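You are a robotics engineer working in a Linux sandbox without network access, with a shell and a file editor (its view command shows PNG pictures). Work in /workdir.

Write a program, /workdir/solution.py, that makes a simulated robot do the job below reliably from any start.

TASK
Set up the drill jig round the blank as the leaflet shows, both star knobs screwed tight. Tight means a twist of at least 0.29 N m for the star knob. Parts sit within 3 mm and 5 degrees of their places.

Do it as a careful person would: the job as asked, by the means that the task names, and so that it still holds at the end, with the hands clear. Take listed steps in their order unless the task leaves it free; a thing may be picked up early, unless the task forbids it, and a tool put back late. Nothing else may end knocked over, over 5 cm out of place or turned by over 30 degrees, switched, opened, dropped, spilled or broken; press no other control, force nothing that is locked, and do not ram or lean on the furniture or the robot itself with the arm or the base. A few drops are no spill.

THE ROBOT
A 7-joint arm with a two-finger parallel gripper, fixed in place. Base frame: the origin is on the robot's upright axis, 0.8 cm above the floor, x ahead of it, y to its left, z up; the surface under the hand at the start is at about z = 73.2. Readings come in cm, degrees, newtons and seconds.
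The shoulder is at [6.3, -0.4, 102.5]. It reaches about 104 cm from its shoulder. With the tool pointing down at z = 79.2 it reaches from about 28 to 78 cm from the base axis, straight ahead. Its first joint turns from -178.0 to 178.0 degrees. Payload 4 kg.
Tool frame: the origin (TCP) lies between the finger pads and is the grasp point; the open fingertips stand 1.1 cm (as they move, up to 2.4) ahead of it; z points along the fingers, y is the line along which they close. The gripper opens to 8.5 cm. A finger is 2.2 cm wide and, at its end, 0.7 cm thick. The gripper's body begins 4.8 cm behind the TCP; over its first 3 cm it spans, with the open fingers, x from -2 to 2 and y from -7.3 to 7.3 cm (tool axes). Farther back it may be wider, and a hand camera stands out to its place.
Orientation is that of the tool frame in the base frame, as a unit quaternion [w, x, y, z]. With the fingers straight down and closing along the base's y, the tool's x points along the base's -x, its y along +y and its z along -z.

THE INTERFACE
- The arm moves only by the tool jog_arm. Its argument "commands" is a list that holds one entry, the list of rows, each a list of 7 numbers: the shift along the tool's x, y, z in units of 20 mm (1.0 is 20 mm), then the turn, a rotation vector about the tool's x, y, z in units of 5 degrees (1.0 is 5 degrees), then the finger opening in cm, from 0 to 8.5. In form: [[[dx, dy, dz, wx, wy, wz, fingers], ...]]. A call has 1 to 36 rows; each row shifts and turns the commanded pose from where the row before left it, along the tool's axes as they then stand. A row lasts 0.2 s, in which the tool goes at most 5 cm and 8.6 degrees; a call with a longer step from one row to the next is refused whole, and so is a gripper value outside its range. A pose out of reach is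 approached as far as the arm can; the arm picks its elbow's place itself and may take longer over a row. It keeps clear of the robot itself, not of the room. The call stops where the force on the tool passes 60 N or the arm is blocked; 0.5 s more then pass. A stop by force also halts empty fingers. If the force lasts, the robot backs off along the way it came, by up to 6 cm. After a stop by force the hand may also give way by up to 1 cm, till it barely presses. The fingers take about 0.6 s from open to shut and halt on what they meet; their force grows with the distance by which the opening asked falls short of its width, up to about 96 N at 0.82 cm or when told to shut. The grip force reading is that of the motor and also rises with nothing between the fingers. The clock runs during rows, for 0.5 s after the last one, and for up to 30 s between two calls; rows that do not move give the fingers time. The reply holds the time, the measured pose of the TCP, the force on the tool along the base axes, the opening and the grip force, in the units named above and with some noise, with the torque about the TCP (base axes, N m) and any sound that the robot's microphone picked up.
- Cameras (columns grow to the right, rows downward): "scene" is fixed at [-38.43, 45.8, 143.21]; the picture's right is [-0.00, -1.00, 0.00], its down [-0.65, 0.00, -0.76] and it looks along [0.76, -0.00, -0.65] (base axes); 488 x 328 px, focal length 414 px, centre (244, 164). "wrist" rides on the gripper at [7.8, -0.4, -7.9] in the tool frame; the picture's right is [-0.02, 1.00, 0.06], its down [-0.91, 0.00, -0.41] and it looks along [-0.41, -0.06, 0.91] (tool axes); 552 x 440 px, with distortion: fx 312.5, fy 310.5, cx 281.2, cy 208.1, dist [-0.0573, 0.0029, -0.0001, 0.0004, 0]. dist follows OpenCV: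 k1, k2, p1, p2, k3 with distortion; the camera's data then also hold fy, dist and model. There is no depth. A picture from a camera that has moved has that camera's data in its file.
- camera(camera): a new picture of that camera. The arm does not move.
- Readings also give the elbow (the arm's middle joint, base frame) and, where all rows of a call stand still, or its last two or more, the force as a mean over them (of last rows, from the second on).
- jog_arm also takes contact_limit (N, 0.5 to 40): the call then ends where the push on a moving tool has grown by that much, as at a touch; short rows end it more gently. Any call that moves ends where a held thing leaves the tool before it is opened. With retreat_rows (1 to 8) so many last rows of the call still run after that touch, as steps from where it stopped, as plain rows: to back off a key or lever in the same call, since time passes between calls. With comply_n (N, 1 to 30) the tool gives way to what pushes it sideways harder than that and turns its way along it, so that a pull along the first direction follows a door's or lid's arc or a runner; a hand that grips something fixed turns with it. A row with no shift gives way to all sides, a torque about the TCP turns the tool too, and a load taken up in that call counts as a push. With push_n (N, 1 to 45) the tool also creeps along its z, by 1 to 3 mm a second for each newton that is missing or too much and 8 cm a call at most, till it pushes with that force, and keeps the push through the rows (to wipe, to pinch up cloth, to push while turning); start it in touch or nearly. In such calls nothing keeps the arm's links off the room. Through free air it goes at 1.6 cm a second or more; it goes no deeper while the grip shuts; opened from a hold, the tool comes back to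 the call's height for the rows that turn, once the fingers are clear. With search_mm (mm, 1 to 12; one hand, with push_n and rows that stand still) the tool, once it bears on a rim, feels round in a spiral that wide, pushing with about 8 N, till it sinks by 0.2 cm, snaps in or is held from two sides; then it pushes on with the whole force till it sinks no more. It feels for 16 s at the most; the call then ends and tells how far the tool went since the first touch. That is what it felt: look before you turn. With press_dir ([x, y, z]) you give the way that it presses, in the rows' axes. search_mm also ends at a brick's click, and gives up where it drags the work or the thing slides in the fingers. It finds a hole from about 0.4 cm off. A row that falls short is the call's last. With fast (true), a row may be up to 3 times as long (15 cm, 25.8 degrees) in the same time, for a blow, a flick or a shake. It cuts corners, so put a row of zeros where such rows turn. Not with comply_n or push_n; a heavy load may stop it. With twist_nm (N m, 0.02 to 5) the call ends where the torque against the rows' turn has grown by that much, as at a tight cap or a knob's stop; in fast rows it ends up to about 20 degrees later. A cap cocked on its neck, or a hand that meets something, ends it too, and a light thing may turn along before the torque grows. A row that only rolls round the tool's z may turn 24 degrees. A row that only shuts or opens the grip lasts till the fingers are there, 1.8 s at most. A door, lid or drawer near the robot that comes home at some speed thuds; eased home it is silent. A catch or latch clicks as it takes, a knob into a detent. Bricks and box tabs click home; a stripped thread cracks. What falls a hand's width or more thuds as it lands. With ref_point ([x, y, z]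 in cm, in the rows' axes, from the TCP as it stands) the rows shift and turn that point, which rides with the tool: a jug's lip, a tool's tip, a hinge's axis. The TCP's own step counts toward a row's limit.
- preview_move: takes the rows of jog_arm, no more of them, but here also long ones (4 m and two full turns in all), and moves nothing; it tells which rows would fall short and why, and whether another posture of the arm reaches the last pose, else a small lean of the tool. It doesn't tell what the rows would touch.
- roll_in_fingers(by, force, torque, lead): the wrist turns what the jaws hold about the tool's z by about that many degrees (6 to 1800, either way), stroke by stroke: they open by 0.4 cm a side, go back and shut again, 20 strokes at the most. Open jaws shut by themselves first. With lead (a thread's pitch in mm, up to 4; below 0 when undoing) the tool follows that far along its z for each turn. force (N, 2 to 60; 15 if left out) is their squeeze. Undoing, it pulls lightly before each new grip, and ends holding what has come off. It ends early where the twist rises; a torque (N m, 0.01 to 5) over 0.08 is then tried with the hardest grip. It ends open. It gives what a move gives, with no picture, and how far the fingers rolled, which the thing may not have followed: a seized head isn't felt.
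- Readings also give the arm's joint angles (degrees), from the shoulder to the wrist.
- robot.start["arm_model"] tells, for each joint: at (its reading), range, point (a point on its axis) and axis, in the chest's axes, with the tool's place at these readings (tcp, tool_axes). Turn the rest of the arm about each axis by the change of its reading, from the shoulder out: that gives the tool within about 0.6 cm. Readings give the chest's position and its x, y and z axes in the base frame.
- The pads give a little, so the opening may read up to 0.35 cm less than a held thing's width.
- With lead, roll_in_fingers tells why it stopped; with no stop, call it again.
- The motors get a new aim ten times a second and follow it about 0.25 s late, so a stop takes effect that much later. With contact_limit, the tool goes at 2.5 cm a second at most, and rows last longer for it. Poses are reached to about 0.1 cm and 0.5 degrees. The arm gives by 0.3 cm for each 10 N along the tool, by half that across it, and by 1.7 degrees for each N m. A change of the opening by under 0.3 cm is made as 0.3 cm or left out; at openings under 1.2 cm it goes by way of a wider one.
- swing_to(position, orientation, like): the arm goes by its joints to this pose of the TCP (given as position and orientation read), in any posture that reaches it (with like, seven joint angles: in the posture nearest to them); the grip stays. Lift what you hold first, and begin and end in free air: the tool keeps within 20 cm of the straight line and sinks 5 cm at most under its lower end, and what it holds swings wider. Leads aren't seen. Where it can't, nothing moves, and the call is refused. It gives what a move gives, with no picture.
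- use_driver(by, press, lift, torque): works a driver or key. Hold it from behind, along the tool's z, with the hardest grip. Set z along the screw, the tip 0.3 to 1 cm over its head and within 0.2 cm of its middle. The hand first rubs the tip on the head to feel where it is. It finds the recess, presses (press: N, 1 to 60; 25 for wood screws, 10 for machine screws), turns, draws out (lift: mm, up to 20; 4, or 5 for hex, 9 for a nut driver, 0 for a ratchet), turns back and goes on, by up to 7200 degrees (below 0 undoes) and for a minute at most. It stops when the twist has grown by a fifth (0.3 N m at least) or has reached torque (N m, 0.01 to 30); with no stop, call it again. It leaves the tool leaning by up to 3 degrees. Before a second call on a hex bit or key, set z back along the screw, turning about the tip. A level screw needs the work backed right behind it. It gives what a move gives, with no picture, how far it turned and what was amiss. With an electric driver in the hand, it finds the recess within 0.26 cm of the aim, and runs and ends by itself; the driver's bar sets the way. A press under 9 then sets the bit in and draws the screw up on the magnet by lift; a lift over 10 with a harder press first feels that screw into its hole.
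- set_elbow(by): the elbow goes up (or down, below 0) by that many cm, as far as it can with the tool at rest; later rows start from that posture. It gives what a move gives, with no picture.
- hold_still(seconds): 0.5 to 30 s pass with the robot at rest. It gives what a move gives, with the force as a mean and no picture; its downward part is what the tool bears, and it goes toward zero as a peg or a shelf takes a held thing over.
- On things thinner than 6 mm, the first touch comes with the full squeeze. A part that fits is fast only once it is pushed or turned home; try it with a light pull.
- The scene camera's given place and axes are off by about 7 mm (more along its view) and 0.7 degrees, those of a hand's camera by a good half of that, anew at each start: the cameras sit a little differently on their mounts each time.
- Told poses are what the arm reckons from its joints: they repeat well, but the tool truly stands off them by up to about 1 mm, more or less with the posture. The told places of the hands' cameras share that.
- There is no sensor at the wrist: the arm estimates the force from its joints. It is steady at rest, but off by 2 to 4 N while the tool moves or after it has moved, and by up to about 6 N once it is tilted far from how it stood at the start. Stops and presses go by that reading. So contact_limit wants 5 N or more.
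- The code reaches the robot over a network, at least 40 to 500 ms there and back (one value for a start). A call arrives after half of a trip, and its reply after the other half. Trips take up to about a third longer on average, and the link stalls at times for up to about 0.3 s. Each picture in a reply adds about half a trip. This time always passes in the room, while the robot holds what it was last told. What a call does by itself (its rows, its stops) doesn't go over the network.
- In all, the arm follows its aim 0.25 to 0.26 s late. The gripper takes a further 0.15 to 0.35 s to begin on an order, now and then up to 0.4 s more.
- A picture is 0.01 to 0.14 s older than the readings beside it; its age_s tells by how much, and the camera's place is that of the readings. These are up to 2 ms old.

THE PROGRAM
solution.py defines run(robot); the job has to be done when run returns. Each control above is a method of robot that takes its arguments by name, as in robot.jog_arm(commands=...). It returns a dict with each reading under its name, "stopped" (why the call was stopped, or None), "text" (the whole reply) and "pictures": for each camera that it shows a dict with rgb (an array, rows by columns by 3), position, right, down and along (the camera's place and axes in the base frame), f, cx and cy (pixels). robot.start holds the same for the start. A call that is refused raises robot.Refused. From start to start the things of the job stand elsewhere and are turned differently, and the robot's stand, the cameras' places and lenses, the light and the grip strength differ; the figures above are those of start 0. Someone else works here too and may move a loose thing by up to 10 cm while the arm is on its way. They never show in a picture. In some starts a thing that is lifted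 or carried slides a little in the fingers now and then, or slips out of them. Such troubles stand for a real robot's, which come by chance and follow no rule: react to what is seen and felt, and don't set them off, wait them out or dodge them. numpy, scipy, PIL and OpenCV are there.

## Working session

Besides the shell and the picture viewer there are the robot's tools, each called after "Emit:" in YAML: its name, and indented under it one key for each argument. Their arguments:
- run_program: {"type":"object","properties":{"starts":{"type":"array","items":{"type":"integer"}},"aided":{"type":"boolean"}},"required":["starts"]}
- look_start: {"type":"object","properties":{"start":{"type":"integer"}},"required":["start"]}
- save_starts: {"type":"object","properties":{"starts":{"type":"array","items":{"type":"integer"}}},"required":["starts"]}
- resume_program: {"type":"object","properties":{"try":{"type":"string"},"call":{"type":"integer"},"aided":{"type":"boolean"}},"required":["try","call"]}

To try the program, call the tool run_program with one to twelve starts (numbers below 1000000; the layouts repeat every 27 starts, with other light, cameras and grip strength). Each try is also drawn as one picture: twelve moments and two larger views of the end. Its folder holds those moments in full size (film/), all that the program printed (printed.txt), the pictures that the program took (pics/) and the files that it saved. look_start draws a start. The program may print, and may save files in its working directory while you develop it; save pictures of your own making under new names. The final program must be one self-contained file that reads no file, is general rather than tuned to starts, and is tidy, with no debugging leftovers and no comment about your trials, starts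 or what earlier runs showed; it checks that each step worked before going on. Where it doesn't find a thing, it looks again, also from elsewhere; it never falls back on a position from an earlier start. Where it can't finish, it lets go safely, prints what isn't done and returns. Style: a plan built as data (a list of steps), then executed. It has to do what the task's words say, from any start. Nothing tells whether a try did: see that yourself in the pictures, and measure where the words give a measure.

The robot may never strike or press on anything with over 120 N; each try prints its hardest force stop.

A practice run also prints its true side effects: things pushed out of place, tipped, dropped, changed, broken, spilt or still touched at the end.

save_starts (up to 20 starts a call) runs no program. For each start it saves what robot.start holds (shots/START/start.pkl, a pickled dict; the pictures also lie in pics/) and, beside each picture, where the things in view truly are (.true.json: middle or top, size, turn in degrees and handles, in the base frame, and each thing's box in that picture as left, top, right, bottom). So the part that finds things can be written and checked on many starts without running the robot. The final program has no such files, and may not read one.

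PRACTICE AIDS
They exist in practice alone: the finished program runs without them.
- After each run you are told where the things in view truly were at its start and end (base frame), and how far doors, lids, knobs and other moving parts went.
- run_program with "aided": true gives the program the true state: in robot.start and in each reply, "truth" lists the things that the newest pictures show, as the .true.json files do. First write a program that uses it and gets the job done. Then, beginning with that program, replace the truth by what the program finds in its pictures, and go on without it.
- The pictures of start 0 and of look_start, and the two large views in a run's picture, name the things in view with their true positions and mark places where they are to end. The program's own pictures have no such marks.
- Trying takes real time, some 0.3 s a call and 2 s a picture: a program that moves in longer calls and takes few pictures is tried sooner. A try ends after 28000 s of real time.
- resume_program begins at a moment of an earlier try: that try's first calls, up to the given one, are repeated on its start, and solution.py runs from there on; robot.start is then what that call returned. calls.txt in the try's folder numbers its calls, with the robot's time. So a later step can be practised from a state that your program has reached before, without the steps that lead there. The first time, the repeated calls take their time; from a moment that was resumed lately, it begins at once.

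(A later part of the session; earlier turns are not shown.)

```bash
        self.clutter = self.rough = np.zeros((0, 3))

    @property
    def level(self):
        return self.base.at[2] if self.base else TABLE_GUESS

    def seat(self, step):
        return replace(self.base, kind=step.kind, at=self.base.world(step.seat))

    def jig(self):
        return [self.base] + [self.seat(step) for step in self.done]

    def obstacles(self, near, distance=22, skip=None):
        """Points on the known things round a place."""
        points = np.vstack([self.leaflet.points] + [body.skin() for body in self.jig() + self.loose if body is not skip])
        return points[norm((points - near)[:, :2]) < distance]

    def relief(self, margin):
        """A function that tells how high things stand within a margin round points."""
        def cells(points):
            return tuple(np.moveaxis((2 * (points - self.base.at)[..., :2] + 140).round().astype(int).clip(0, 280), -1, 0))

        tops, heights = np.vstack([self.obstacles(self.base.at, 65), self.rough]), np.full((281, 281), self.level)
        np.maximum.at(heights, cells(tops), tops[:, 2])
        heights = ndimage.maximum_filter(heights, int(4 * margin) + 1)
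        return lambda points: heights[cells(points)]

    def route(self, poses, load, margin):
        """Bend a straight path sideways and upward into the lowest short one that keeps a load off all things."""
        relief, places, tolls = self.relief(margin), [], []
        shifts = np.outer(np.arange(-30, 31) / 2, rot_z(heading(poses[-1].at - poses[0].at))[:, 1])
        for pose in poses:
            points = pose.world(load) + shifts[:, None]
            lifts = (relief(points) + margin - points[..., 2]).max(1).clip(0)
            places.append(pose.at + shifts + np.outer(lifts, UP))
            brink = (5 - self.table.margin(points[:, -1])).clip(0) if self.arm.held else 0
            tolls.append(1 + (lifts - lifts.min()) / 2 + brink + 10 * self.arm.overreach(Pose(places[-1], pose.axes)).clip(0))
        totals, choices = 1e6 * norm(shifts), []
        for before, after, toll in zip(places, places[1:], tolls[1:]):
            sums = totals + np.hypot(norm((after[:, None] - before)[..., :2]), margin) * toll[:, None]
            totals = sums.min(1)
            choices.append(sums.argmin(1))
        lanes = [len(shifts) // 2]
        for choice in reversed(choices):
            lanes.insert(0, choice[lanes[0]])
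        count = np.arange(len(poses))
        places = np.array(places)[count, lanes]
        places[:, 2] = np.max(places[:, 2] - 1.5 * margin * (np.abs(count - count[:, None]) - .5).clip(0), 1)
        return [self.arm.within_reach(Pose(place, pose.axes)) for place, pose in zip(places, poses)]

    def travel(self, goal):
        """Take the empty hand to a pose, well over the top of the jig."""
        arm = self.arm
        arm.right_elbow()
        poses = [pose.raised(max(0, self.level + 15 - pose.at[2])) for pose in arm.path([goal], 3.5)]
        arm.move(*(self.route(poses, hand_skin(WIDE), 2.5) if self.leaflet else poses), goal, stride=4.5)

    def carry(self, goal):
        """Take the held part to a pose slowly and no higher than need be, so that a fall does no harm."""
        arm = self.arm
        poses = [pose.raised(self.level - pose.at[2]) for pose in arm.path([goal], 1.3)]
        load = np.vstack([hand_skin(arm.held.width), arm.held.skin(), arm.held.middle])
        arm.move(*self.route(poses, load, 1.5 if arm.held.kind.block else 1), goal, stride=2)

    def view_from(self, target, distance, azimuth, tilt):
        """Look at a point, with less tilt if the arm would be cramped."""
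        poses = [self.arm.viewpoint(target, distance, azimuth, less) for less in range(tilt, -1, -2)]
        self.travel(self.arm.within_reach(next((pose for pose in poses if self.arm.bends(pose)[0] > 14), poses[-1])))
        return self.arm.look()

    def sight_base(self):
        """A first view of the base: where the scene camera shows it, or else anywhere round the hand."""
        arm, height = self.arm, TABLE_GUESS + BASE.face
        scene = View(arm.robot.camera(camera="scene")["pictures"]["scene"])
        spotted = spot_base(scene, Chart(arm.shoulder, np.eye(3), 100, 100, .3), height)
        sweep = [arm.shoulder * [1, 1, 0] + rot_z(arm.bearing(arm.pose.at) + angle) @ [56, 0, height]
                 for angle in (0, 25, -25, 50, -50)]
        for place in ([spotted.top] if spotted else []) + sweep:
            view = self.view_from(place, 38, arm.bearing(place), 20)
            base = outline_base(view, place)
            if base:
                return view, base
        raise Trouble("the jig base was not found")

    def find_jig(self):
        """Find the base, calibrate the hand camera on it and find the leaflet."""
        arm, sights = self.arm, [self.sight_base()]
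        top, outward = sights[0][1].top, arm.bearing(sights[0][1].at)
        for side, tilt in ((0, 24), (-110, 0), (-50, 0), (50, 0), (110, 0)):
            view = self.view_from(top - rot_z(outward + side)[:, 0], 25, outward + side, tilt)
            sights.append((view, outline_base(view, top)))
        views, sights = [view for view, _ in sights], [sight for sight in sights if sight[1]]
        base = calibrate(arm.mount, sights)
        if len(sights) < 4 or base.match < .75:
            raise Trouble("the views of the jig base do not agree")
        self.base, self.leaflet = base, find_leaflet(views, base, outward)
        if not self.leaflet:
            raise Trouble("the leaflet was not found")

    def survey(self):
        """Look the whole table over for the jig, the parts that are still needed and other things."""
        if not self.leaflet:
            self.find_jig()
        leaflet, views, self.arm.fingers = self.leaflet, [], WIDE
        for depth, side, tilt in ((-6, 9, 30), (-4, 27, 32), (-24, 24, 24), (-24, 8, 24),
                                  (-24, -8, 24), (-24, -24, 24), (-4, -27, 32), (-6, -9, 30)):
            views.append(self.view_from(leaflet.at + leaflet.axes @ [depth, side, 0], 31, heading(leaflet.axes[:, 0]), tilt))
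            views[-1].mask(leaflet.points)
        chart = Chart(leaflet.at - 10 * leaflet.axes[:, 0], leaflet.axes, 30, 46, .12)
        first, self.table = not self.table, self.table or Table(views, chart, self.base)
        self.follow_jig(views, chart)
        wanted = [step.kind for step in PLAN if step not in self.done]
        found = find_parts(views, chart, self.base, self.table, wanted)
        self.loose = [body for body in found
                      if first or any(old.kind is body.kind and norm(old.at - body.at) < 1 for old in self.loose)]
        self.clutter, self.rough = find_clutter(views, chart, [self.base] + self.loose, self.table)
        for kind in wanted:
            if sum(body.kind is kind for body in self.loose) < wanted.count(kind):
                self.hunt(kind, views, chart, [body.middle for body in found if body not in self.loose])
                self.clutter, self.rough = find_clutter(views, chart, [self.base] + self.loose, self.table)

    def follow_jig(self, views, chart):
        """Find the base anew if it has been shifted."""
        field = chart.edge_field(views, self.base.top[2])
        tries = [fit(body, views, [.5, .5, 0, 0, 0, 2]) for body in [self.base] + candidates(chart, field, self.base, 3)]
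        best = max(tries, key=lambda body: body.match)
        if norm(best.at - self.base.at) > .4 or abs(wrap(best.yaw - self.base.yaw, 180)) > 2:
            self.base = replace(best, axes=rot_z(self.base.yaw + wrap(best.yaw - self.base.yaw, 180)))

    def hunt(self, kind, views, chart, places):
        """Seek a part that has fallen or been moved, and look closely at the likeliest places."""
        model, known, seen = replace(self.base, kind=kind), self.jig() + self.loose, []
        places = spot_colour(model, views, chart, known, self.table)[:8] + places
        guesses = [find_fallen(model, place, views, self.table, known, 6) for place in places]
        while guesses and len(seen) < 3 and all(body.match < .68 for body in seen):
            guess = max(guesses, key=lambda body: body.match)
            guesses = [body for body in guesses if norm(body.middle - guess.middle) > 1.5 and body.match > guess.match - .15]
            seen.append(self.inspect(guess))
        best = max(seen, key=lambda body: body.match, default=None)
        if best and best.match > .48:
            self.loose.append(best)

    def inspect(self, guess):
        """A part near a guess, in whatever attitude close views from three sides show."""
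        arm, place, options = self.arm, guess.middle, []
        points = self.obstacles(place, 35)
        for side, tilt in product(range(-100, 101, 25), range(0, 61, 12)):
            pose = arm.viewpoint(place, 22 + guess.size / 2, arm.bearing(place) + side, tilt)
            sight = pose.axes @ arm.mount.axes[:, 2]
            screened = norm(self.leaflet.points[:, None] - place + np.outer(range(4, 22, 2), sight)).min() < 1.5
            if arm.reaches(pose) and not screened and hand_gaps(pose, points, WIDE).min(initial=9) > 2:
                options.append((tilt * (1 + abs(side) / 100), sight, pose))
        if len(options) < 3:
            return guess
        chosen = max(combinations(options, 3), key=lambda three: min(
            .6, *(norm(a[1] - b[1]) for a, b in combinations(three, 2))) - sum(option[0] for option in three) / 600)
        views, arm.fingers = [], WIDE
        for _, _, pose in chosen:
            self.travel(pose)
            views.append(arm.look())
        body = find_fallen(replace(self.base, kind=guess.kind), place, views, self.table, self.jig() + self.loose, 16)
        if len(body.kind.drums) == 1 and body.tip > 90:
            body = body.posed(body.middle, body.axes * [1, -1, -1])
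        if body.tip < (2 if body.kind.block else 8):
            body = body.posed(body.middle, rot_z(body.yaw))
        gap = body.skin()[:, 2].min() - self.level
        return replace(body, at=body.at - gap * (gap < .3) * UP)

    def refind(self, part, view):
        """A loose part as a close view shows it, or None if it is no longer there."""
        if part.tip:
            seen = fit(part, [view], [.3, .3], (8, 5, 3, 2))
            return part if seen.match > .35 and norm(seen.at - part.at) < .5 else None
        chart = Chart(part.at, np.eye(3), part.size + 3, part.size + 3, .08)
        near = norm((chart.points - part.at)[..., :2]) < 1.5
        found = [confirm(body, [view], self.table)
                 for body in [part] + candidates(chart, chart.edge_field([view, view], part.top[2]), part, 2, near)]
        best = max(found, key=lambda body: body.match)
        return best if best.match > .45 else None

    def track_jig(self, view):
        """Bring the base up to date with a close view."""
        others = self.jig()[1:] + ([view.tool.carry(self.arm.held)] if self.arm.held else [])
        base = fit(self.base, [view], [.5, .5, .05, 0, 0, 2], (10, 6, 3, 2), others)
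        if base.match < .5:
            raise Trouble("the jig is not where it was")
        self.base = replace(base, at=np.array([*base.at[:2], self.level]))
        return base

    def free_spots(self, size):
        """Spots for a part on the table, the roomiest and nearest first."""
        chart = Chart(self.table.at, self.table.axes, *self.table.half, 1)
        spots = chart.points + self.level * UP
        room = np.minimum(ndimage.distance_transform_edt(self.relief(.5)(spots) <= self.level), self.table.margin(spots) - 2)
        far = norm((spots - self.arm.shoulder)[..., :2])
        cost = norm(spots - self.arm.pose.at) - 12 * np.minimum(room - size, 3)
        good = ((room > 2.5) & (far > 38) & (far < 67))[::2, ::2]
        return spots[::2, ::2][good][np.argsort(cost[::2, ::2][good])]


E
git rm -q --cached src/d_job.py 2>/dev/null; rm src/d_job.py
cat > src/e_job.py <<'E'
# ---------------------------------------------------------------- the work

def top_grips(part, level):
    """Poses of the tool, with their cost, that take a part from its upper side."""
    kind = part.kind
    for azimuth, tilt, lean, slide in product(range(0, 360, 180 if kind.block else 6), range(-16 * bool(part.tip), 53, 4),
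                                              (0, -4, 4) if kind.block else (0,), (0, 3) if kind.block else (0,)):
        axes = part.axes @ hand_axes(azimuth, tilt, lean)
        spot = part.world(kind.low * UP - slide * rot_z(azimuth)[:, 0])
        pose = Pose(spot - axes @ [-min(tilt, 15) / 30, 0, tip_reach(part.width)], axes)
        short = max(0, level + .12 - pose.world(hand_skin(part.width))[:, 2].min())
        yield abs(tilt) + 4 * abs(lean) + 3 * slide, pose.raised(short)


def side_grips(part, level):
    """Poses of the tool, with their cost, that take a toppled round part by its head."""
    _, _, foot, top = max(part.kind.drums, key=lambda drum: drum[1])
    head = part.world(max((foot + top) / 2, top - 1) * UP)
    for azimuth, tilt in product(heading(part.axes[2]) + np.arange(0, 360, 10), range(-180, 180, 4)):
        axes = part.axes @ hand_axes(azimuth, tilt)
        if axes[2, 2] < -.3 and abs(axes[2, 1]) < .55:
            for x, depth in ((0, .9), (0, .7), (.3, .55), (-.3, .55), (.55, .45), (-.55, .45), (0, .4), (.6, .3), (-.6, .3)):
                pose = Pose(head - axes @ [x, 0, tip_reach(part.width) - depth], axes)
                if min(pose.world(hand_skin(gap))[:, 2].min() for gap in (part.width, part.opening)) > level + .12:
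                    yield arccos(-axes[2, 2]) / 3 + 30 * abs(axes[2, 1]) - 15 * depth, pose


class Fitter:
    """Carries out the steps of the plan."""

    def __init__(self, robot):
        self.arm = Arm(robot)
        self.bench = Bench(self.arm)

    def best_pose(self, options, part, rise, least, extra=lambda pose: 0):
        """The cheapest of (cost, pose) options round a part, counting the room for the hand; or None."""
        arm, rated, best = self.arm, [], (np.inf, None)
        points = self.bench.obstacles(part.at, skip=part)
        points = points[points[:, 2] > part.skin()[:, 2].min() + (-.3 if part.tip else max(part.kind.low, 0) + .3)]
        clutter = self.bench.clutter[norm(self.bench.clutter - part.at) < 16]
        for cost, pose in options:
            gap = hand_gaps(pose, points, part.opening, part.width).min(initial=9) if arm.reaches(pose, rise) else -9
            if gap > least:
                crowding = 25 * max(0, .9 - gap) ** 2 + 2 * np.sqrt(np.sum(hand_gaps(pose, clutter, part.opening) < .3))
                rated.append((cost + crowding + abs(arm.twist(pose)) / 30, pose))
        for cost, pose in sorted(rated, key=lambda option: option[0]):
            if cost < best[0]:
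                best = min(best, (cost + extra(pose), pose), key=lambda option: option[0])
        return best[1]

    def placing(self, held, target, rise, extra=lambda pose: 0):
        """The best pose of the tool that holds a part at a target, turned round the upright as its shape allows."""
        options = []
        for spin in range(0, 360, 180 if held.kind.block else 15):
            axes = rot_z(spin) @ target.axes @ held.axes.T
            options.append((0, Pose(target.middle - axes @ held.middle, axes)))
        return self.best_pose(options, target, rise, .1, extra)

    def fits_in(self, held, step):
        """Whether a part held this way can go straight to its seat."""
        most = 6 if step.screw else 34 if held.kind.block else 18
        return 180 - held.tip < most and self.placing(held, self.bench.seat(step), step.entry + 1) is not None

    @staticmethod
    def resting(held):
        """The attitude in which a held part can be put on the table: upright, else lying; or None."""
        sideways = turn([0, 90, 0]) @ rot_z(-heading(held.axes[2]))
        for axes in [np.eye(3)] if held.kind.block else [np.eye(3), sideways]:
            up = axes[2] @ held.axes.T
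            if min(hand_skin(held.width) @ up) > min(held.skin() @ up) + (.05 if held.tip > 170 else .2) and up[2] < -.35:
                return axes
        return None

    def pick(self, part, step):
        """Take a loose part, by the grip that needs the fewest changes on the way to its seat."""
        def detour(pose):
            held = pose.take(part)
            if self.fits_in(held, step):
                return 0
            axes = self.resting(held)
            return np.inf if axes is None else 20 if axes[2, 2] > .5 else 80

        arm, bench = self.arm, self.bench
        grips = top_grips if part.tip < 40 or part.kind.block else side_grips
        pose = self.best_pose(grips(part, bench.level), part, 3, -.1 if part.tip else -.3, detour)
        if not pose:
            raise Trouble(f"the {part.kind.name} cannot be reached")
        arm.fingers = WIDE if part.kind.block else part.opening + 1
        bench.travel(arm.within_reach(pose.raised(4.5)))
        seen = bench.refind(part, arm.look())
        bench.loose.remove(part)
        if not seen:
            raise Trouble(f"the {part.kind.name} is not where it was")
        change = rot_z(wrap(seen.yaw - part.yaw, 180) if part.kind.block else 0)
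        pose = Pose(seen.at + change @ (pose.at - part.at), change @ pose.axes)
        arm.fingers = seen.opening
        arm.move(pose.raised(2.4), stride=1.5)
        if not arm.move(pose, stride=.4, contact_limit=12) and arm.pose.at[2] > pose.at[2] + .3:
            raise Trouble(f"the fingers met something on their way to the {part.kind.name}")
        self.close_on(seen)

    def close_on(self, part):
        """Shut the fingers, which centre the part and square it to the pads."""
        arm = self.arm
        arm.grip(0)
        if not -.45 < arm.opening - part.width < .3:
            raise Trouble(f"the fingers missed the {part.kind.name}")
        held = arm.pose.take(part)
        across = held.axes[:, 1] if part.kind.block else [0, 1, 0] - held.axes[1, 2] * held.axes[:, 2]
        square = np.degrees(np.cross(across * np.sign(across[1]) / norm(across), [0, 1, 0]))
        arm.held = held.moved(np.array([0, -held.top[1], 0, *square, 0]), np.eye(3))

    def set_down(self):
        """Put the held part on a free spot: upright if the grip allows, else lying square to the robot."""
        def awkwardness(pose):
            points = pose.world(np.vstack([hand_skin(held.opening), held.skin()]))
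            if np.any(relief(points) > np.maximum(points[:, 2] - .3, bench.level)):
                return np.inf
            return abs(abs(arm.twist(pose)) - 80) if target.tip else 0

        arm, bench, held = self.arm, self.bench, self.arm.held
        axes, relief = self.resting(held), bench.relief(.5)
        for spot in bench.free_spots(held.size):
            target = held.posed(spot, np.eye(3) if axes is None else axes)
            if held.kind.block:
                target = held.posed(spot, rot_z(arm.bearing(spot)))
            target.at[2] += bench.level - target.skin()[:, 2].min()
            pose = self.placing(held, target, 3, awkwardness)
            if pose:
                break
        else:
            raise Trouble(f"there is no free spot for the {held.kind.name}")
        bench.carry(pose.raised(1))
        arm.lower(pose.at[2] - .3, 6, stride=.1)
        arm.release()
        arm.rise(4, stride=1)
        target = target.posed(target.middle, rot_z(pose.carry(held).yaw)) if not target.tip else bench.inspect(target)
        if target.match > .45:
            bench.loose.append(target)

    def see_held(self, view):
        """Find how the part sits in the fingers. Only a large part shows how far it has slid down."""
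        held = view.tool.carry(self.arm.held)
        block, lobes = held.kind.block, held.kind.lobes
        slack = [.5, .06, .4, .3, 4, .7] if block else [.4, .05, 0, 0, 0, 4 * bool(lobes)]
        tries = [fit(replace(held, at=held.at + view.tool.axes @ [x, 0, z]), [view], slack,
                     (12, 7, 4, 2) if block else (8, 5, 3, 2), frame=view.tool.axes)
                 for x in (0, -.45, .45) for z in ((0, .4, .8) if block else (0,))]
        best = max(tries, key=lambda body: body.match - norm(body.at - held.at) / 10)
        if best.match > .35:
            self.arm.held = view.tool.take(best)

    def aligned(self, target):
        """The nearest pose of the tool with the held part upright in a target's place."""
        held = self.arm.pose.carry(self.arm.held)
        lean = np.degrees(np.cross(held.axes[:, 2], UP))
        change = turn(lean * (norm(lean) > (0 if held.kind.block else 2)))
        if held.kind.block:
            change = rot_z(wrap(target.yaw - held.yaw, 180)) @ change
        return Pose(target.at + change @ (self.arm.pose.at - held.at), change @ self.arm.pose.axes)

    def insert(self, step):
        """Bring the held part over its seat, feel it in and push it home."""
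        arm, bench = self.arm, self.bench
        entry = step.entry * bench.base.scale
        pose = self.placing(arm.held, bench.seat(step), entry + 1)
        if not pose:
            raise Trouble(f"the {step.kind.name} cannot be put in as it is held")
        bench.carry(pose.raised(entry + 1))
        for attempt in range(5):
            view = arm.look()
            self.see_held(view)
            bench.track_jig(view)
            goal = self.aligned(bench.seat(step))
            rim = goal.at[2] + entry
            arm.move(goal.raised(entry + .8), stride=1)
            arm.lower(rim - min(entry, 1.2), 8)
            if arm.pose.at[2] > rim + .25 and not step.kind.block and not attempt:
                arm.held.at += (arm.pose.at[2] - rim) * UP
            elif step.screw:
                if self.start_thread():
                    return
            else:
                if arm.pose.at[2] > rim - .28:
                    arm.push(10, np.zeros((4, 6)), search_mm=3 + attempt)
                if arm.pose.at[2] < rim - (.05 if attempt > 1 else .2):
                    arm.lower(goal.at[2] - 1.6, step.push)
                if arm.pose.at[2] < goal.at[2] + .55:
                    return
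            arm.rise(rim + 1 - arm.pose.at[2], stride=.6)
        raise Trouble(f"the {step.kind.name} does not go in")

    def start_thread(self):
        """Turn the held knob onto its stud; tell whether it then resists a light pull."""
        arm = self.arm
        arm.push(8, np.tile([0, 0, 0, 0, 0, 2.], (min(20, int(arm.joints[6] + 165) // 10), 1)))
        arm.rise(.1)
        return not arm.move(arm.pose.raised(.6), stride=.06, contact_limit=5)

    def tighten(self, step):
        """Screw the knob on its stud down till it is tight."""
        arm, seat = self.arm, self.bench.seat(step)
        for _ in range(6):
            if not arm.held:
                tips = seat.world((step.kind.low + .2) * UP)
                arm.move(Pose(tips, arm.pose.axes).backed(tip_reach(seat.width)), stride=.5, contact_limit=12)
            arm.held = None
            reading = arm.note(arm.robot.roll_in_fingers(by=1080, force=20, torque=TIGHT, lead=PITCH))
            arm.fingers = arm.opening
            if "rose to the torque" in reading["text"]:
                return
        raise Trouble("the star knob does not get tight")

    def press(self, step):
        """Press a part that stands proud home with the fingertips."""
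        arm, seat = self.arm, self.bench.seat(step)
        arm.grip(1.45 * seat.scale if step.kind in (SPACER, WASHER) else 0)
        pose = Pose(np.array([*seat.at[:2], seat.skin()[:, 2].max()]), arm.pose.axes).backed(tip_reach(arm.opening))
        arm.move(pose.raised(step.entry + .5), stride=1)
        arm.lower(pose.at[2] - 1.6, 40)
        arm.rise(1)
        arm.fingers = seat.opening

    def proud(self, step):
        """Rise, and tell how high a part stands over its seat."""
        self.arm.rise(max(step.entry, 2) + 2)
        view = self.arm.look()
        self.bench.track_jig(view)
        seat = self.bench.seat(step)
        tries = [fit(replace(seat, at=seat.at + height * UP, axes=rot_z(seat.yaw + spin)), [view],
                     [.04, .04, .4, 0, 0, 10 if seat.kind.lobes else .3], (6, 4, 2), self.bench.jig())
                 for height in np.arange(0, min(step.entry, 2) + .1, .3)
                 for spin in range(0, 60 if seat.kind.lobes else 1, 15)]
        best = max(tries, key=lambda body: body.match)
        if best.match < .45 or norm((best.at - seat.at)[:2]) > .3:
            raise Trouble(f"the {step.kind.name} is not in its seat")
        return best.at[2] - seat.at[2]

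    def on_seat(self, part, step):
        """Whether a loose part happens to stand in a step's seat, or right over it."""
        seat = self.bench.seat(step)
        askew = part.tip or part.kind.block and abs(wrap(part.yaw - seat.yaw, 180)) > 3
        return part.kind is step.kind and not askew and norm((part.at - seat.at)[:2]) < .3

    def fetch(self, step):
        """Get a part for a step into a grip that suits its seat, or else hover over the one that is there."""
        arm, bench = self.arm, self.bench
        for _ in range(6):
            parts = [body for body in bench.loose if body.kind is step.kind
                     and not any(self.on_seat(body, other) for other in PLAN if other is not step)]
            if not parts:
                raise Trouble(f"no {step.kind.name} is in sight")
            part = min(parts, key=lambda body: (not self.on_seat(body, step), not body.tip, bench.base.distance(body.at)))
            if self.on_seat(part, step):
                pose, arm.fingers = self.best_pose(top_grips(part, bench.level), part, 0, -.3), part.opening
                if pose:
                    bench.travel(pose)
                    bench.loose.remove(part)
                    return
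            self.pick(part, step)
            if self.fits_in(arm.held, step):
                return
            self.set_down()
        raise Trouble(f"no grip suits the {step.kind.name}")

    def attempt(self, step):
        self.fetch(step)
        if self.arm.held:
            self.insert(step)
        if step.screw:
            self.tighten(step)
        elif self.arm.held:
            self.arm.release()
        for _ in range(3):
            height = self.proud(step)
            if height < .2:
                return
            (self.tighten if step.screw else self.press)(step)
        raise Trouble(f"the {step.kind.name} stands {height:.1f} cm proud")

    def let_go(self):
        """Put down whatever is held and lift the open hand clear."""
        arm = self.arm
        for _ in range(2):
            with suppress(Trouble, arm.robot.Refused):
                if arm.held:
                    self.set_down()
        with suppress(Trouble, arm.robot.Refused):
            if arm.fingers == 0:
                arm.release()
            arm.rise(max(0, self.bench.level + 18 - arm.pose.at[2]), stride=2)

    def carry_out(self, step):
        """Do a step; after a trouble, look the table over and try again."""
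        for again in range(6):
            try:
                if again or not self.bench.table:
                    self.bench.survey()
                self.attempt(step)
                self.bench.done.append(step)
                return True
            except (Trouble, self.arm.robot.Refused) as trouble:
                print(f"Picture {step.panel} of the leaflet: {trouble}.")
                self.let_go()
        return False


def run(robot):
    fitter = Fitter(robot)
    for step in PLAN:
        if not fitter.carry_out(step):
            print("Stopped. Not fitted:", ", ".join(left.kind.name for left in PLAN[PLAN.index(step):]))
            return
    fitter.let_go()
    print("The jig is set up and both knobs are tight.")
E
python3 - <<'E'
p='/workdir/src/a_head.py'; s=open(p).read()
s=s.replace("from dataclasses import","from contextlib import suppress\nfrom dataclasses import").replace("import cached_property","import cache, cached_property").replace("import product","import combinations, product")
s=s.replace('''def heading(vector):''','''def arccos(cosine):
    return np.degrees(np.arccos(np.clip(cosine, -1, 1)))


def heading(vector):''').replace("return np.degrees(np.arccos(self.axes[2, 2].clip(-1, 1)))","return round(arccos(self.axes[2, 2]), 1)")
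s=s.replace('''    @property
    def opening(self):''','''    @property
    def width(self):
        return self.kind.width * self.scale

    @property
    def opening(self):''').replace("return self.kind.width * self.scale + 1.3","return self.width + 1.3")
open(p,'w').write(s)
p='/workdir/dev/hooks.py'; s=open(p).read()
s=s.replace("'let_go', 'stand_up')","'let_go')").replace("_trace(Fitter, 'aligned', lambda s, r: '')","_trace(Fitter, 'start_thread', lambda s, r: '')\n_trace(Bench, 'inspect', lambda s, r: _true(r))")
s=s.replace("(o['stopped'] or '')[-90:]), o.get('fingers rolled', ''))","(o['stopped'] or '')[-90:]), o.get('fingers rolled', ''), 'SHORT' * ('out of reach' in o['text']), 'J%s' % np.round(o['joint angles']).astype(int))")
open(p,'w').write(s)
p='/workdir/dev/short.sh'; s=open(p).read(); s=s.replace('sed -E "','sed -E "s/ J\\[[^]]*\\]//; '); open(p,'w').write(s)
p='/workdir/dev/replay.py'; s=open(p).read()
s=s.replace("return m,base,lf,table_tint(V,base),ks,Lazy(),T,R","Z=Lazy(); return m,base,lf,Table([Z[k] for k in ks[6:14]],Chart(lf.at-10*lf.axes[:,0],lf.axes,30,46,.12),base),ks,Z,T,R")
s=s.replace("return Body(BASE,*d['base']),lf,d['tt'],","return Body(BASE,*d['base']),lf,Table(V[:8],Chart(lf.at-10*lf.axes[:,0],lf.axes,30,46,.12),Body(BASE,*d['base'])),")
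open(p,'w').write(s)
E
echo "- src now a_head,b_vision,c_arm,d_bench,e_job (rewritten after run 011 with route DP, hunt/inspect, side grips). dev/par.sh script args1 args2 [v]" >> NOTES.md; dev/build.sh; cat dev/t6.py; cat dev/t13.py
```

```text
1586 solution.py
exec(open('/workdir/dev/common.py').read())
c0=confirm; ALL=[]
def confirm(*a):
    b=c0(*a); ALL.append(b); return b
for d in sorted(glob.glob('runs/005_*')):
    L,m,base,V,V2,T=load5(d); t0=time.time(); ALL.clear()
    lf=find_leaflet(V,base,heading(base.at-[6,0,0]))
    for v in V+V2: v.mask(lf.points)
    chart=Chart(lf.at-10*lf.axes[:,0],lf.axes,30,46,.12)
    F=find_parts(V2,chart,base,table_tint(V,base),[s.kind for s in PLAN])
    bad=[]; E=[]
    for f in F:
        near=min(T,key=lambda t:norm(f.at[:2]-t['centre'][:2])); dd=norm(f.at[:2]-near['centre'][:2])
        if dd>.6 or NAME[near['name']] is not f.kind: bad.append((f.kind.name,near['name'] if dd<1 else '?','%.2f'%f.match))
        else: E.append([dd,abs(f.at[2]-near['foot_top_z'][0])])
    marg=min((f.match-max([a.match for a in ALL if a.kind is not f.kind and norm((a.at-f.at)[:2])<1.5]+[0]),f.kind.name) for f in F)
    false=max((a.match,a.kind.name) for a in ALL if all(norm((a.at-f.at)[:2])>1.5 for f in F))
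    print(d[14:],len(F),'min %.2f %s'%min((f.match,f.kind.name) for f in F),'margin %.2f %s'%marg,'false %.2f %s'%false,np.max(E,0),bad,'%.1fs'%(time.time()-t0))
exec(open('/workdir/dev/common.py').read())
LF=pickle.load(open('dev/leaf2.pkl','rb'))
class R: pass
for i in (map(int,sys.argv[1:]) if sys.argv[1:] else range(27)):
    r=R(); r.start=pickle.load(open(f'shots/{i}/start.pkl','rb')); f=Fitter(r); b=f.bench; t0=time.time()
    T=json.load(open(f'shots/{i}/pics/000_scene.true.json'))['things']; s=T[0]['size'][0]/22.4
    B=[Body(NAME[t['name']],np.array([*t['centre'][:2],t['foot_top_z'][0]]),rot_z(t.get('yaw') or 0),s) for t in T if t['name'] in NAME]
    b.base,b.loose=B[0],B[1:]; x=LF[i]; b.leaflet=Leaflet(np.array([x[0],x[1],b.level]),rot_z(np.degrees(x[2])),21.6*x[4]); b.clutter=np.zeros((0,3)); out=[]
    for step in PLAN:
        P=[p for p in b.loose if p.kind is step.kind]
        if P:
            part=P[0]
            ways=[(cost+(0 if d else 20),way,d) for cost,way in f.grips(part) for d in [f.fits_in(f.grip_pose(part,*way).take(part),step)]]
            if not ways: out.append('%s:NONE'%part.kind.name)
            else:
                c,w,d=min(ways); pose=f.grip_pose(part,*w); gap=hand_gaps(pose,b.obstacles(part.at,part),part.opening,part.kind.width*s).min(initial=9)
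                if w[1]>8 or w[2] or w[3] or not d or gap<.4: out.append('%s:%s%s g%.1f'%(part.kind.name.split()[-1],w[1:] if w[2] or w[3] else w[1],'' if d else ' STAGE',gap))
            b.loose.remove(part)
        b.done.append(step)
    print(i,' | '.join(out),'%.0fs'%(time.time()-t0),flush=True)
```

```bash
cd /workdir && wc -l src/*.py && cat src/a_head.py
```

```text
  334 src/a_head.py
  499 src/b_vision.py
  158 src/c_arm.py
  209 src/d_bench.py
  315 src/e_job.py
 1515 total
"""Set up the drill jig round the blank as the leaflet shows, both star knobs screwed tight.

The hand camera is calibrated on the jig base, the table is surveyed, and each step of PLAN is
then fetched, aligned by sight, put in by feel and checked. Units: cm, degrees, N.
"""
from contextlib import suppress
from dataclasses import dataclass, replace
from functools import cache, cached_property
from itertools import combinations, product

import cv2
import numpy as np
from scipy import ndimage
from scipy.optimize import least_squares
from scipy.spatial.transform import Rotation


@dataclass(frozen=True, eq=False)
class Kind:
    """A part's shape at scale 1; z counts up from its foot."""
    name: str
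    tints: tuple        # the ranges of its face's colour, see tint()
    face: float         # height of its broad top face
    drums: tuple = ()   # upright cylinders: x, radius, foot, top
    block: tuple = ()   # length, width, height
    holes: tuple = ()   # in the face: x, y, radius
    lobes: float = 0    # depth of the six notches round the last drum
    width: float = 0    # between the pads
    low: float = 0      # how far down the fingertips reach
    rest: float = 0     # the height of the stand that it may be kept on


BLUE = ((-2, -.2), (-2, -.1), (-2, 2))
RED = ((.6, 3), (-.4, 3), (-2, 2))
ORANGE = ((.35, .8), (.3, 3), (-.2, 2))
GOLD = ((0, .45), (.4, 4), (-.6, 2))
STEEL = ((-.15, .15), (-.15, .15), (-.4, 2))
DARK = ((-.15, .15), (-.2, .15), (-3, .1))
BLACK = ((-.15, .15), (-.2, .15), (-3, -.65))

BASE = Kind("jig base", BLUE, 1.8, ((-9, .5, 1.8, 7.3), (9, .5, 1.8, 7.3)), (22.4, 9, 1.8),
            ((-5.6, 0, .565), (5.6, 0, .565), (0, -1.7, .565), (0, 1.7, .565)))
BUTTON = Kind("rest button", BLACK, 2.3, ((0, .46, 0, 1.1), (0, .885, 1.1, 2.3)),
              width=1.78, low=1.4)
PIN = Kind("locating pin", STEEL, 2.3, ((0, .48, 0, 1.1), (0, .885, 1.1, 2.3), (0, .38, 2.3, 3.25)),
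           width=1.78, low=1.4)
BLANK = Kind("blank", STEEL, 1.2, block=(13.6, 5.4, 1.2), holes=((-5.6, 0, .425), (5.6, 0, .425)),
             width=5.4, low=.25)
SPACER = Kind("spacer", STEEL, 3, ((0, 1.1, 0, 3),), holes=((0, 0, .55),), width=2.2, low=1.4)
PLATE = Kind("bush plate", ORANGE, 1, block=(21.2, 4, 1),
             holes=((-9, 0, .545), (-4.2, 0, .785), (-1.4, 0, .935),
                    (1.4, 0, .935), (4.2, 0, .785), (9, 0, .545)), width=4, low=.2, rest=1.15)
GOLD_BUSH = Kind("gold bush", GOLD, 2.3, ((0, .73, 0, 1.2), (0, 1.05, 1.2, 2.3)),
                 holes=((0, 0, .28),), width=2.08, low=1.5)
BLACK_BUSH = Kind("black bush", BLACK, 2.3, ((0, .88, 0, 1.2), (0, 1.2, 1.2, 2.3)),
                  holes=((0, 0, .45),), width=2.38, low=1.5)
WASHER = Kind("washer", DARK, .5, ((0, 1.4, 0, .5),), holes=((0, 0, .53),), width=2.8, low=-.2, rest=1.5)
KNOB = Kind("star knob", RED, 2.9, ((0, 1, 0, 1.75), (0, 2.03, 1.75, 2.9)), lobes=.33,
            width=3.96, low=1.55)


@dataclass(frozen=True, eq=False)
class Step:
    """One part put in its place, in the frame of the base at scale 1."""
    panel: int          # the leaflet's picture
    kind: Kind
    seat: tuple         # where the part's foot ends
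    entry: float        # how far above the seat it first meets its hole, pin or stud
    push: float = 18    # the force that it may take to go home
    screw: bool = False


PLAN = [
    Step(2, BUTTON, (0, 1.7, .7), 1.1, 30),
    Step(2, BUTTON, (0, -1.7, .7), 1.1, 30),
    Step(3, PIN, (-5.6, 0, .7), 1.1, 40),
    Step(3, PIN, (5.6, 0, .7), 1.1, 40),
    Step(4, BLANK, (0, 0, 3), 1),
    Step(5, SPACER, (-9, 0, 1.8), 5.5),
    Step(5, SPACER, (9, 0, 1.8), 5.5),
    Step(6, PLATE, (0, 0, 4.8), 2.5),
    Step(7, GOLD_BUSH, (-4.2, 0, 4.6), 1.2, 30),
    Step(7, GOLD_BUSH, (4.2, 0, 4.6), 1.2, 30),
    Step(7, BLACK_BUSH, (-1.4, 0, 4.6), 1.2, 30),
    Step(7, BLACK_BUSH, (1.4, 0, 4.6), 1.2, 30),
    Step(8, WASHER, (-9, 0, 5.8), 1.5),
    Step(8, WASHER, (9, 0, 5.8), 1.5),
    Step(9, KNOB, (-9, 0, 6.3), 1, screw=True),
    Step(9, KNOB, (9, 0, 6.3), 1, screw=True),
]

TABLE_GUESS = 74.0      # only aims the first pictures
WIDE = 8.5              # the gripper's full opening
BEVEL = .04             # by which a round face looks smaller than its drum
TIGHT = .45             # N m; the task asks for 0.29
PITCH = 1.5             # of the studs' thread, mm
UP = np.array([0., 0., 1.])


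class Trouble(Exception):
    """A step did not go as it should."""


# ---------------------------------------------------------------- geometry

def wrap(angle, period=360):
    return (angle + period / 2) % period - period / 2


def turn(vector):
    return Rotation.from_rotvec(vector, degrees=True).as_matrix()


def rot_z(angle):
    c, s = np.cos(np.radians(angle)), np.sin(np.radians(angle))
    return np.array([[c, -s, 0], [s, c, 0], [0, 0, 1]])


def arccos(cosine):
    return np.degrees(np.arccos(np.clip(cosine, -1, 1)))


def heading(vector):
    return np.degrees(np.arctan2(vector[1], vector[0]))


def norm(vectors):
    return np.linalg.norm(vectors, axis=-1)


def tip_reach(opening):
    """How far the fingertips stand ahead of the TCP."""
    return 1.1 + 5.5 * (np.sqrt(1 - ((opening / 2 - .5) / 5.715) ** 2) - .754)


def ring(centre, radius, lobes=0.):
    """Points of a level circle, each followed by its tangent."""
    a = np.linspace(0, 2 * np.pi, int(12 + 24 * radius), endpoint=False)
    out = np.stack([np.cos(a), np.sin(a), 0 * a], 1)
    r = radius - lobes * (1 - np.cos(6 * a[:, None])) / 2
    along = r * np.cross(UP, out) - 3 * lobes * np.sin(6 * a[:, None]) * out
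    return np.hstack([centre + r * out, along / norm(along)[:, None]])


def segment(a, b, gap=.3):
    """Points of a straight edge, each followed by its tangent."""
    a, b = np.array(a, float), np.array(b, float)
    count = max(2, int(norm(b - a) / gap))
    share = (np.arange(count)[:, None] + 1) / (count + 1)
    return np.hstack([a + (b - a) * share, np.tile((b - a) / norm(b - a), (count, 1))])


def slab(start, way, low, high):
    """Where lines enter and leave the space between two planes."""
    way = np.where(np.abs(way) < 1e-9, 1e-9, way)
    a, b = (low - start) / way, (high - start) / way
    return np.minimum(a, b), np.maximum(a, b)


@dataclass
class Pose:
    """A place and attitude of the tool."""
    at: np.ndarray
    axes: np.ndarray

    def world(self, points):
        return self.at + points @ self.axes.T

    def local(self, points):
        return (points - self.at) @ self.axes

    def raised(self, height):
        return Pose(self.at + height * UP, self.axes)

    def backed(self, distance):
        return Pose(self.at - distance * self.axes[:, 2], self.axes)

    def take(self, body):
        """A body of the room in the tool's frame."""
        return replace(body, at=self.local(body.at), axes=self.axes.T @ body.axes)

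    def carry(self, body):
        """A body of the tool's frame in the room."""
        return replace(body, at=self.world(body.at), axes=self.axes @ body.axes)


@dataclass(eq=False)
class Body:
    """A part at some place."""
    kind: Kind
    at: np.ndarray
    axes: np.ndarray
    scale: float
    match: float = 0.   # the share of its outline that the pictures confirm

    @property
    def yaw(self):
        return heading(self.axes[:, 0])

    @property
    def tip(self):
        """Its angle from upright."""
        return round(arccos(self.axes[2, 2]), 1)

    @property
    def size(self):
        """How far it reaches from its middle."""
        return norm(self.skin() - self.middle).max()

    @property
    def top(self):
        return self.world(self.kind.face * UP)

    @property
    def middle(self):
        return self.world(self.kind.face / 2 * UP)

    @property
    def width(self):
        return self.kind.width * self.scale

    @property
    def opening(self):
        """The opening of the fingers that go round it."""
        return self.width + 1.3

    def world(self, points):
        return self.at + self.scale * np.asarray(points, float) @ self.axes.T

    def local(self, points):
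        return (points - self.at) @ self.axes / self.scale

    def posed(self, middle, axes):
        return replace(self, at=middle - self.scale * self.kind.face / 2 * axes[:, 2], axes=axes)

    def moved(self, change, frame):
        """The body shifted, turned about the middle of its face and scaled, in a frame's axes."""
        axes, scale = turn(frame @ change[3:6]) @ self.axes, self.scale + change[6]
        at = self.top + frame @ change[:3] - scale * self.kind.face * axes[:, 2]
        return replace(self, at=at, axes=axes, scale=scale)

    def face_edges(self):
        kind = self.kind
        edges = [ring((x, y, kind.face), r) for x, y, r in kind.holes]
        edges += [ring((x, 0, top), r - BEVEL, kind.lobes) for x, r, _, top in kind.drums if top == kind.face]
        if kind.block:
            corners = np.array([[-.5, -.5, 1], [.5, -.5, 1], [.5, .5, 1], [-.5, .5, 1]]) * kind.block
            edges += [segment(corners[i - 1], corners[i], .5) for i in range(4)]
        return np.vstack(edges)

    def skin(self):
        """Points on its edges and broad faces, in the room."""
        kind = self.kind
        points = [ring((x, 0, z), r)[::2, :3] for x, r, foot, top in kind.drums for z in (foot, top)]
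        if kind.block:
            length, width, height = kind.block
            points.append(list(product(np.linspace(-length / 2, length / 2, int(1.3 * length)),
                                       np.linspace(-width / 2, width / 2, int(1.3 * width)), (0, height))))
        return self.world(np.vstack(points))

    def outline(self, eye):
        """The edges that show from an eye point, in the body's own frame."""
        edges = [self.face_edges()]
        if not self.kind.block:
            edges += [ring((0, 0, 0), r) for _, _, r in self.kind.holes]
        for x, r, foot, top in () if self.kind.block else self.kind.drums:
            lobes = self.kind.lobes if top == self.kind.face else 0
            edges.append(ring((x, 0, top if top > self.kind.face else foot), r, lobes))
            sight = self.local(eye) - [x, 0, 0]
            if norm(sight[:2]) > 3 * r and not lobes:
                for side in (-1, 1):
                    out = r * rot_z(heading(sight) + side * np.degrees(np.arccos(r / norm(sight[:2]))))[:, 0]
                    edges.append(segment(out + [x, 0, foot], out + [x, 0, top], .2))
        edges = np.vstack(edges)
        rays = self.local(eye) - edges[:, :3]
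        spread = np.diff(np.cumsum(norm(np.cross(rays, edges[:, 3:])) / norm(rays)).round(), prepend=0) > 0
        return edges[spread & ~self.hides(self.world(edges[:, :3]), eye, -.02)]

    def hides(self, points, eye, margin):
        """Which points the body, grown by a margin, hides from an eye point."""
        start = self.local(points)
        way = self.local(eye) - start
        hidden = np.zeros(len(start), bool)
        if self.kind.block:
            size = np.array(self.kind.block)
            near, far = slab(start, way, size * [-.5, -.5, 0] - margin, size * [.5, .5, 1] + margin)
            hidden |= np.maximum(near.max(1), 0) < np.minimum(far.min(1), 1)
        for x, r, foot, top in self.kind.drums:
            r += margin - (self.kind.lobes if margin < 0 and top == self.kind.face else 0)
            flat, speed = start[:, :2] - [x, 0], (way[:, :2] ** 2).sum(1) + 1e-9
            closest = -(flat * way[:, :2]).sum(1) / speed
            half = np.sqrt(np.maximum(closest ** 2 - ((flat ** 2).sum(1) - r * r) / speed, 0))
            near, far = slab(start[:, 2], way[:, 2], foot - margin, top + margin)
            hidden |= np.maximum(near, closest - half).clip(0) < np.minimum(far, closest + half).clip(None, 1)
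        return hidden

    def distance(self, points):
        """How far points lie outside the body."""
        p = self.local(points)
        gaps = [np.maximum(norm(p[..., :2] - [x, 0]) - r, np.maximum(p[..., 2] - top, foot - p[..., 2]))
                for x, r, foot, top in self.kind.drums]
        if self.kind.block:
            half = np.array(self.kind.block) / 2
            gaps.append((np.abs(p - half * UP) - half).max(-1))
        return self.scale * np.min(gaps, 0)

    def cuts(self, other):
        """Whether another body lies partly inside this one, other than in a hole."""
        points = other.skin()
        inside = self.distance(points) < -.35
        for x, y, r in self.kind.holes:
            inside &= norm(self.local(points)[:, :2] - [x, y]) > r + .2
        return inside.sum() > 3


@dataclass
class Leaflet:
    """The leaflet's wedge: x points behind its lower edge, y along it from the middle."""
    at: np.ndarray
    axes: np.ndarray
    half: float

    def grid(self, ups, sides):
        """Points on its face, which leans back."""
        return self.at + np.array([[[.51 * up, side, .86 * up] for side in sides] for up in ups]) @ self.axes.T

    @cached_property
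    def points(self):
        """Points all over its face and its two side walls."""
        face = self.grid(np.arange(0, 34, 1.3), np.linspace(-self.half, self.half, 34))
        walls = [edge - drop * UP for edge in face[:, [0, -1]] for drop in np.arange(1.3, edge[0, 2] - self.at[2], 1.3)]
        return np.vstack([*face, *walls])
```

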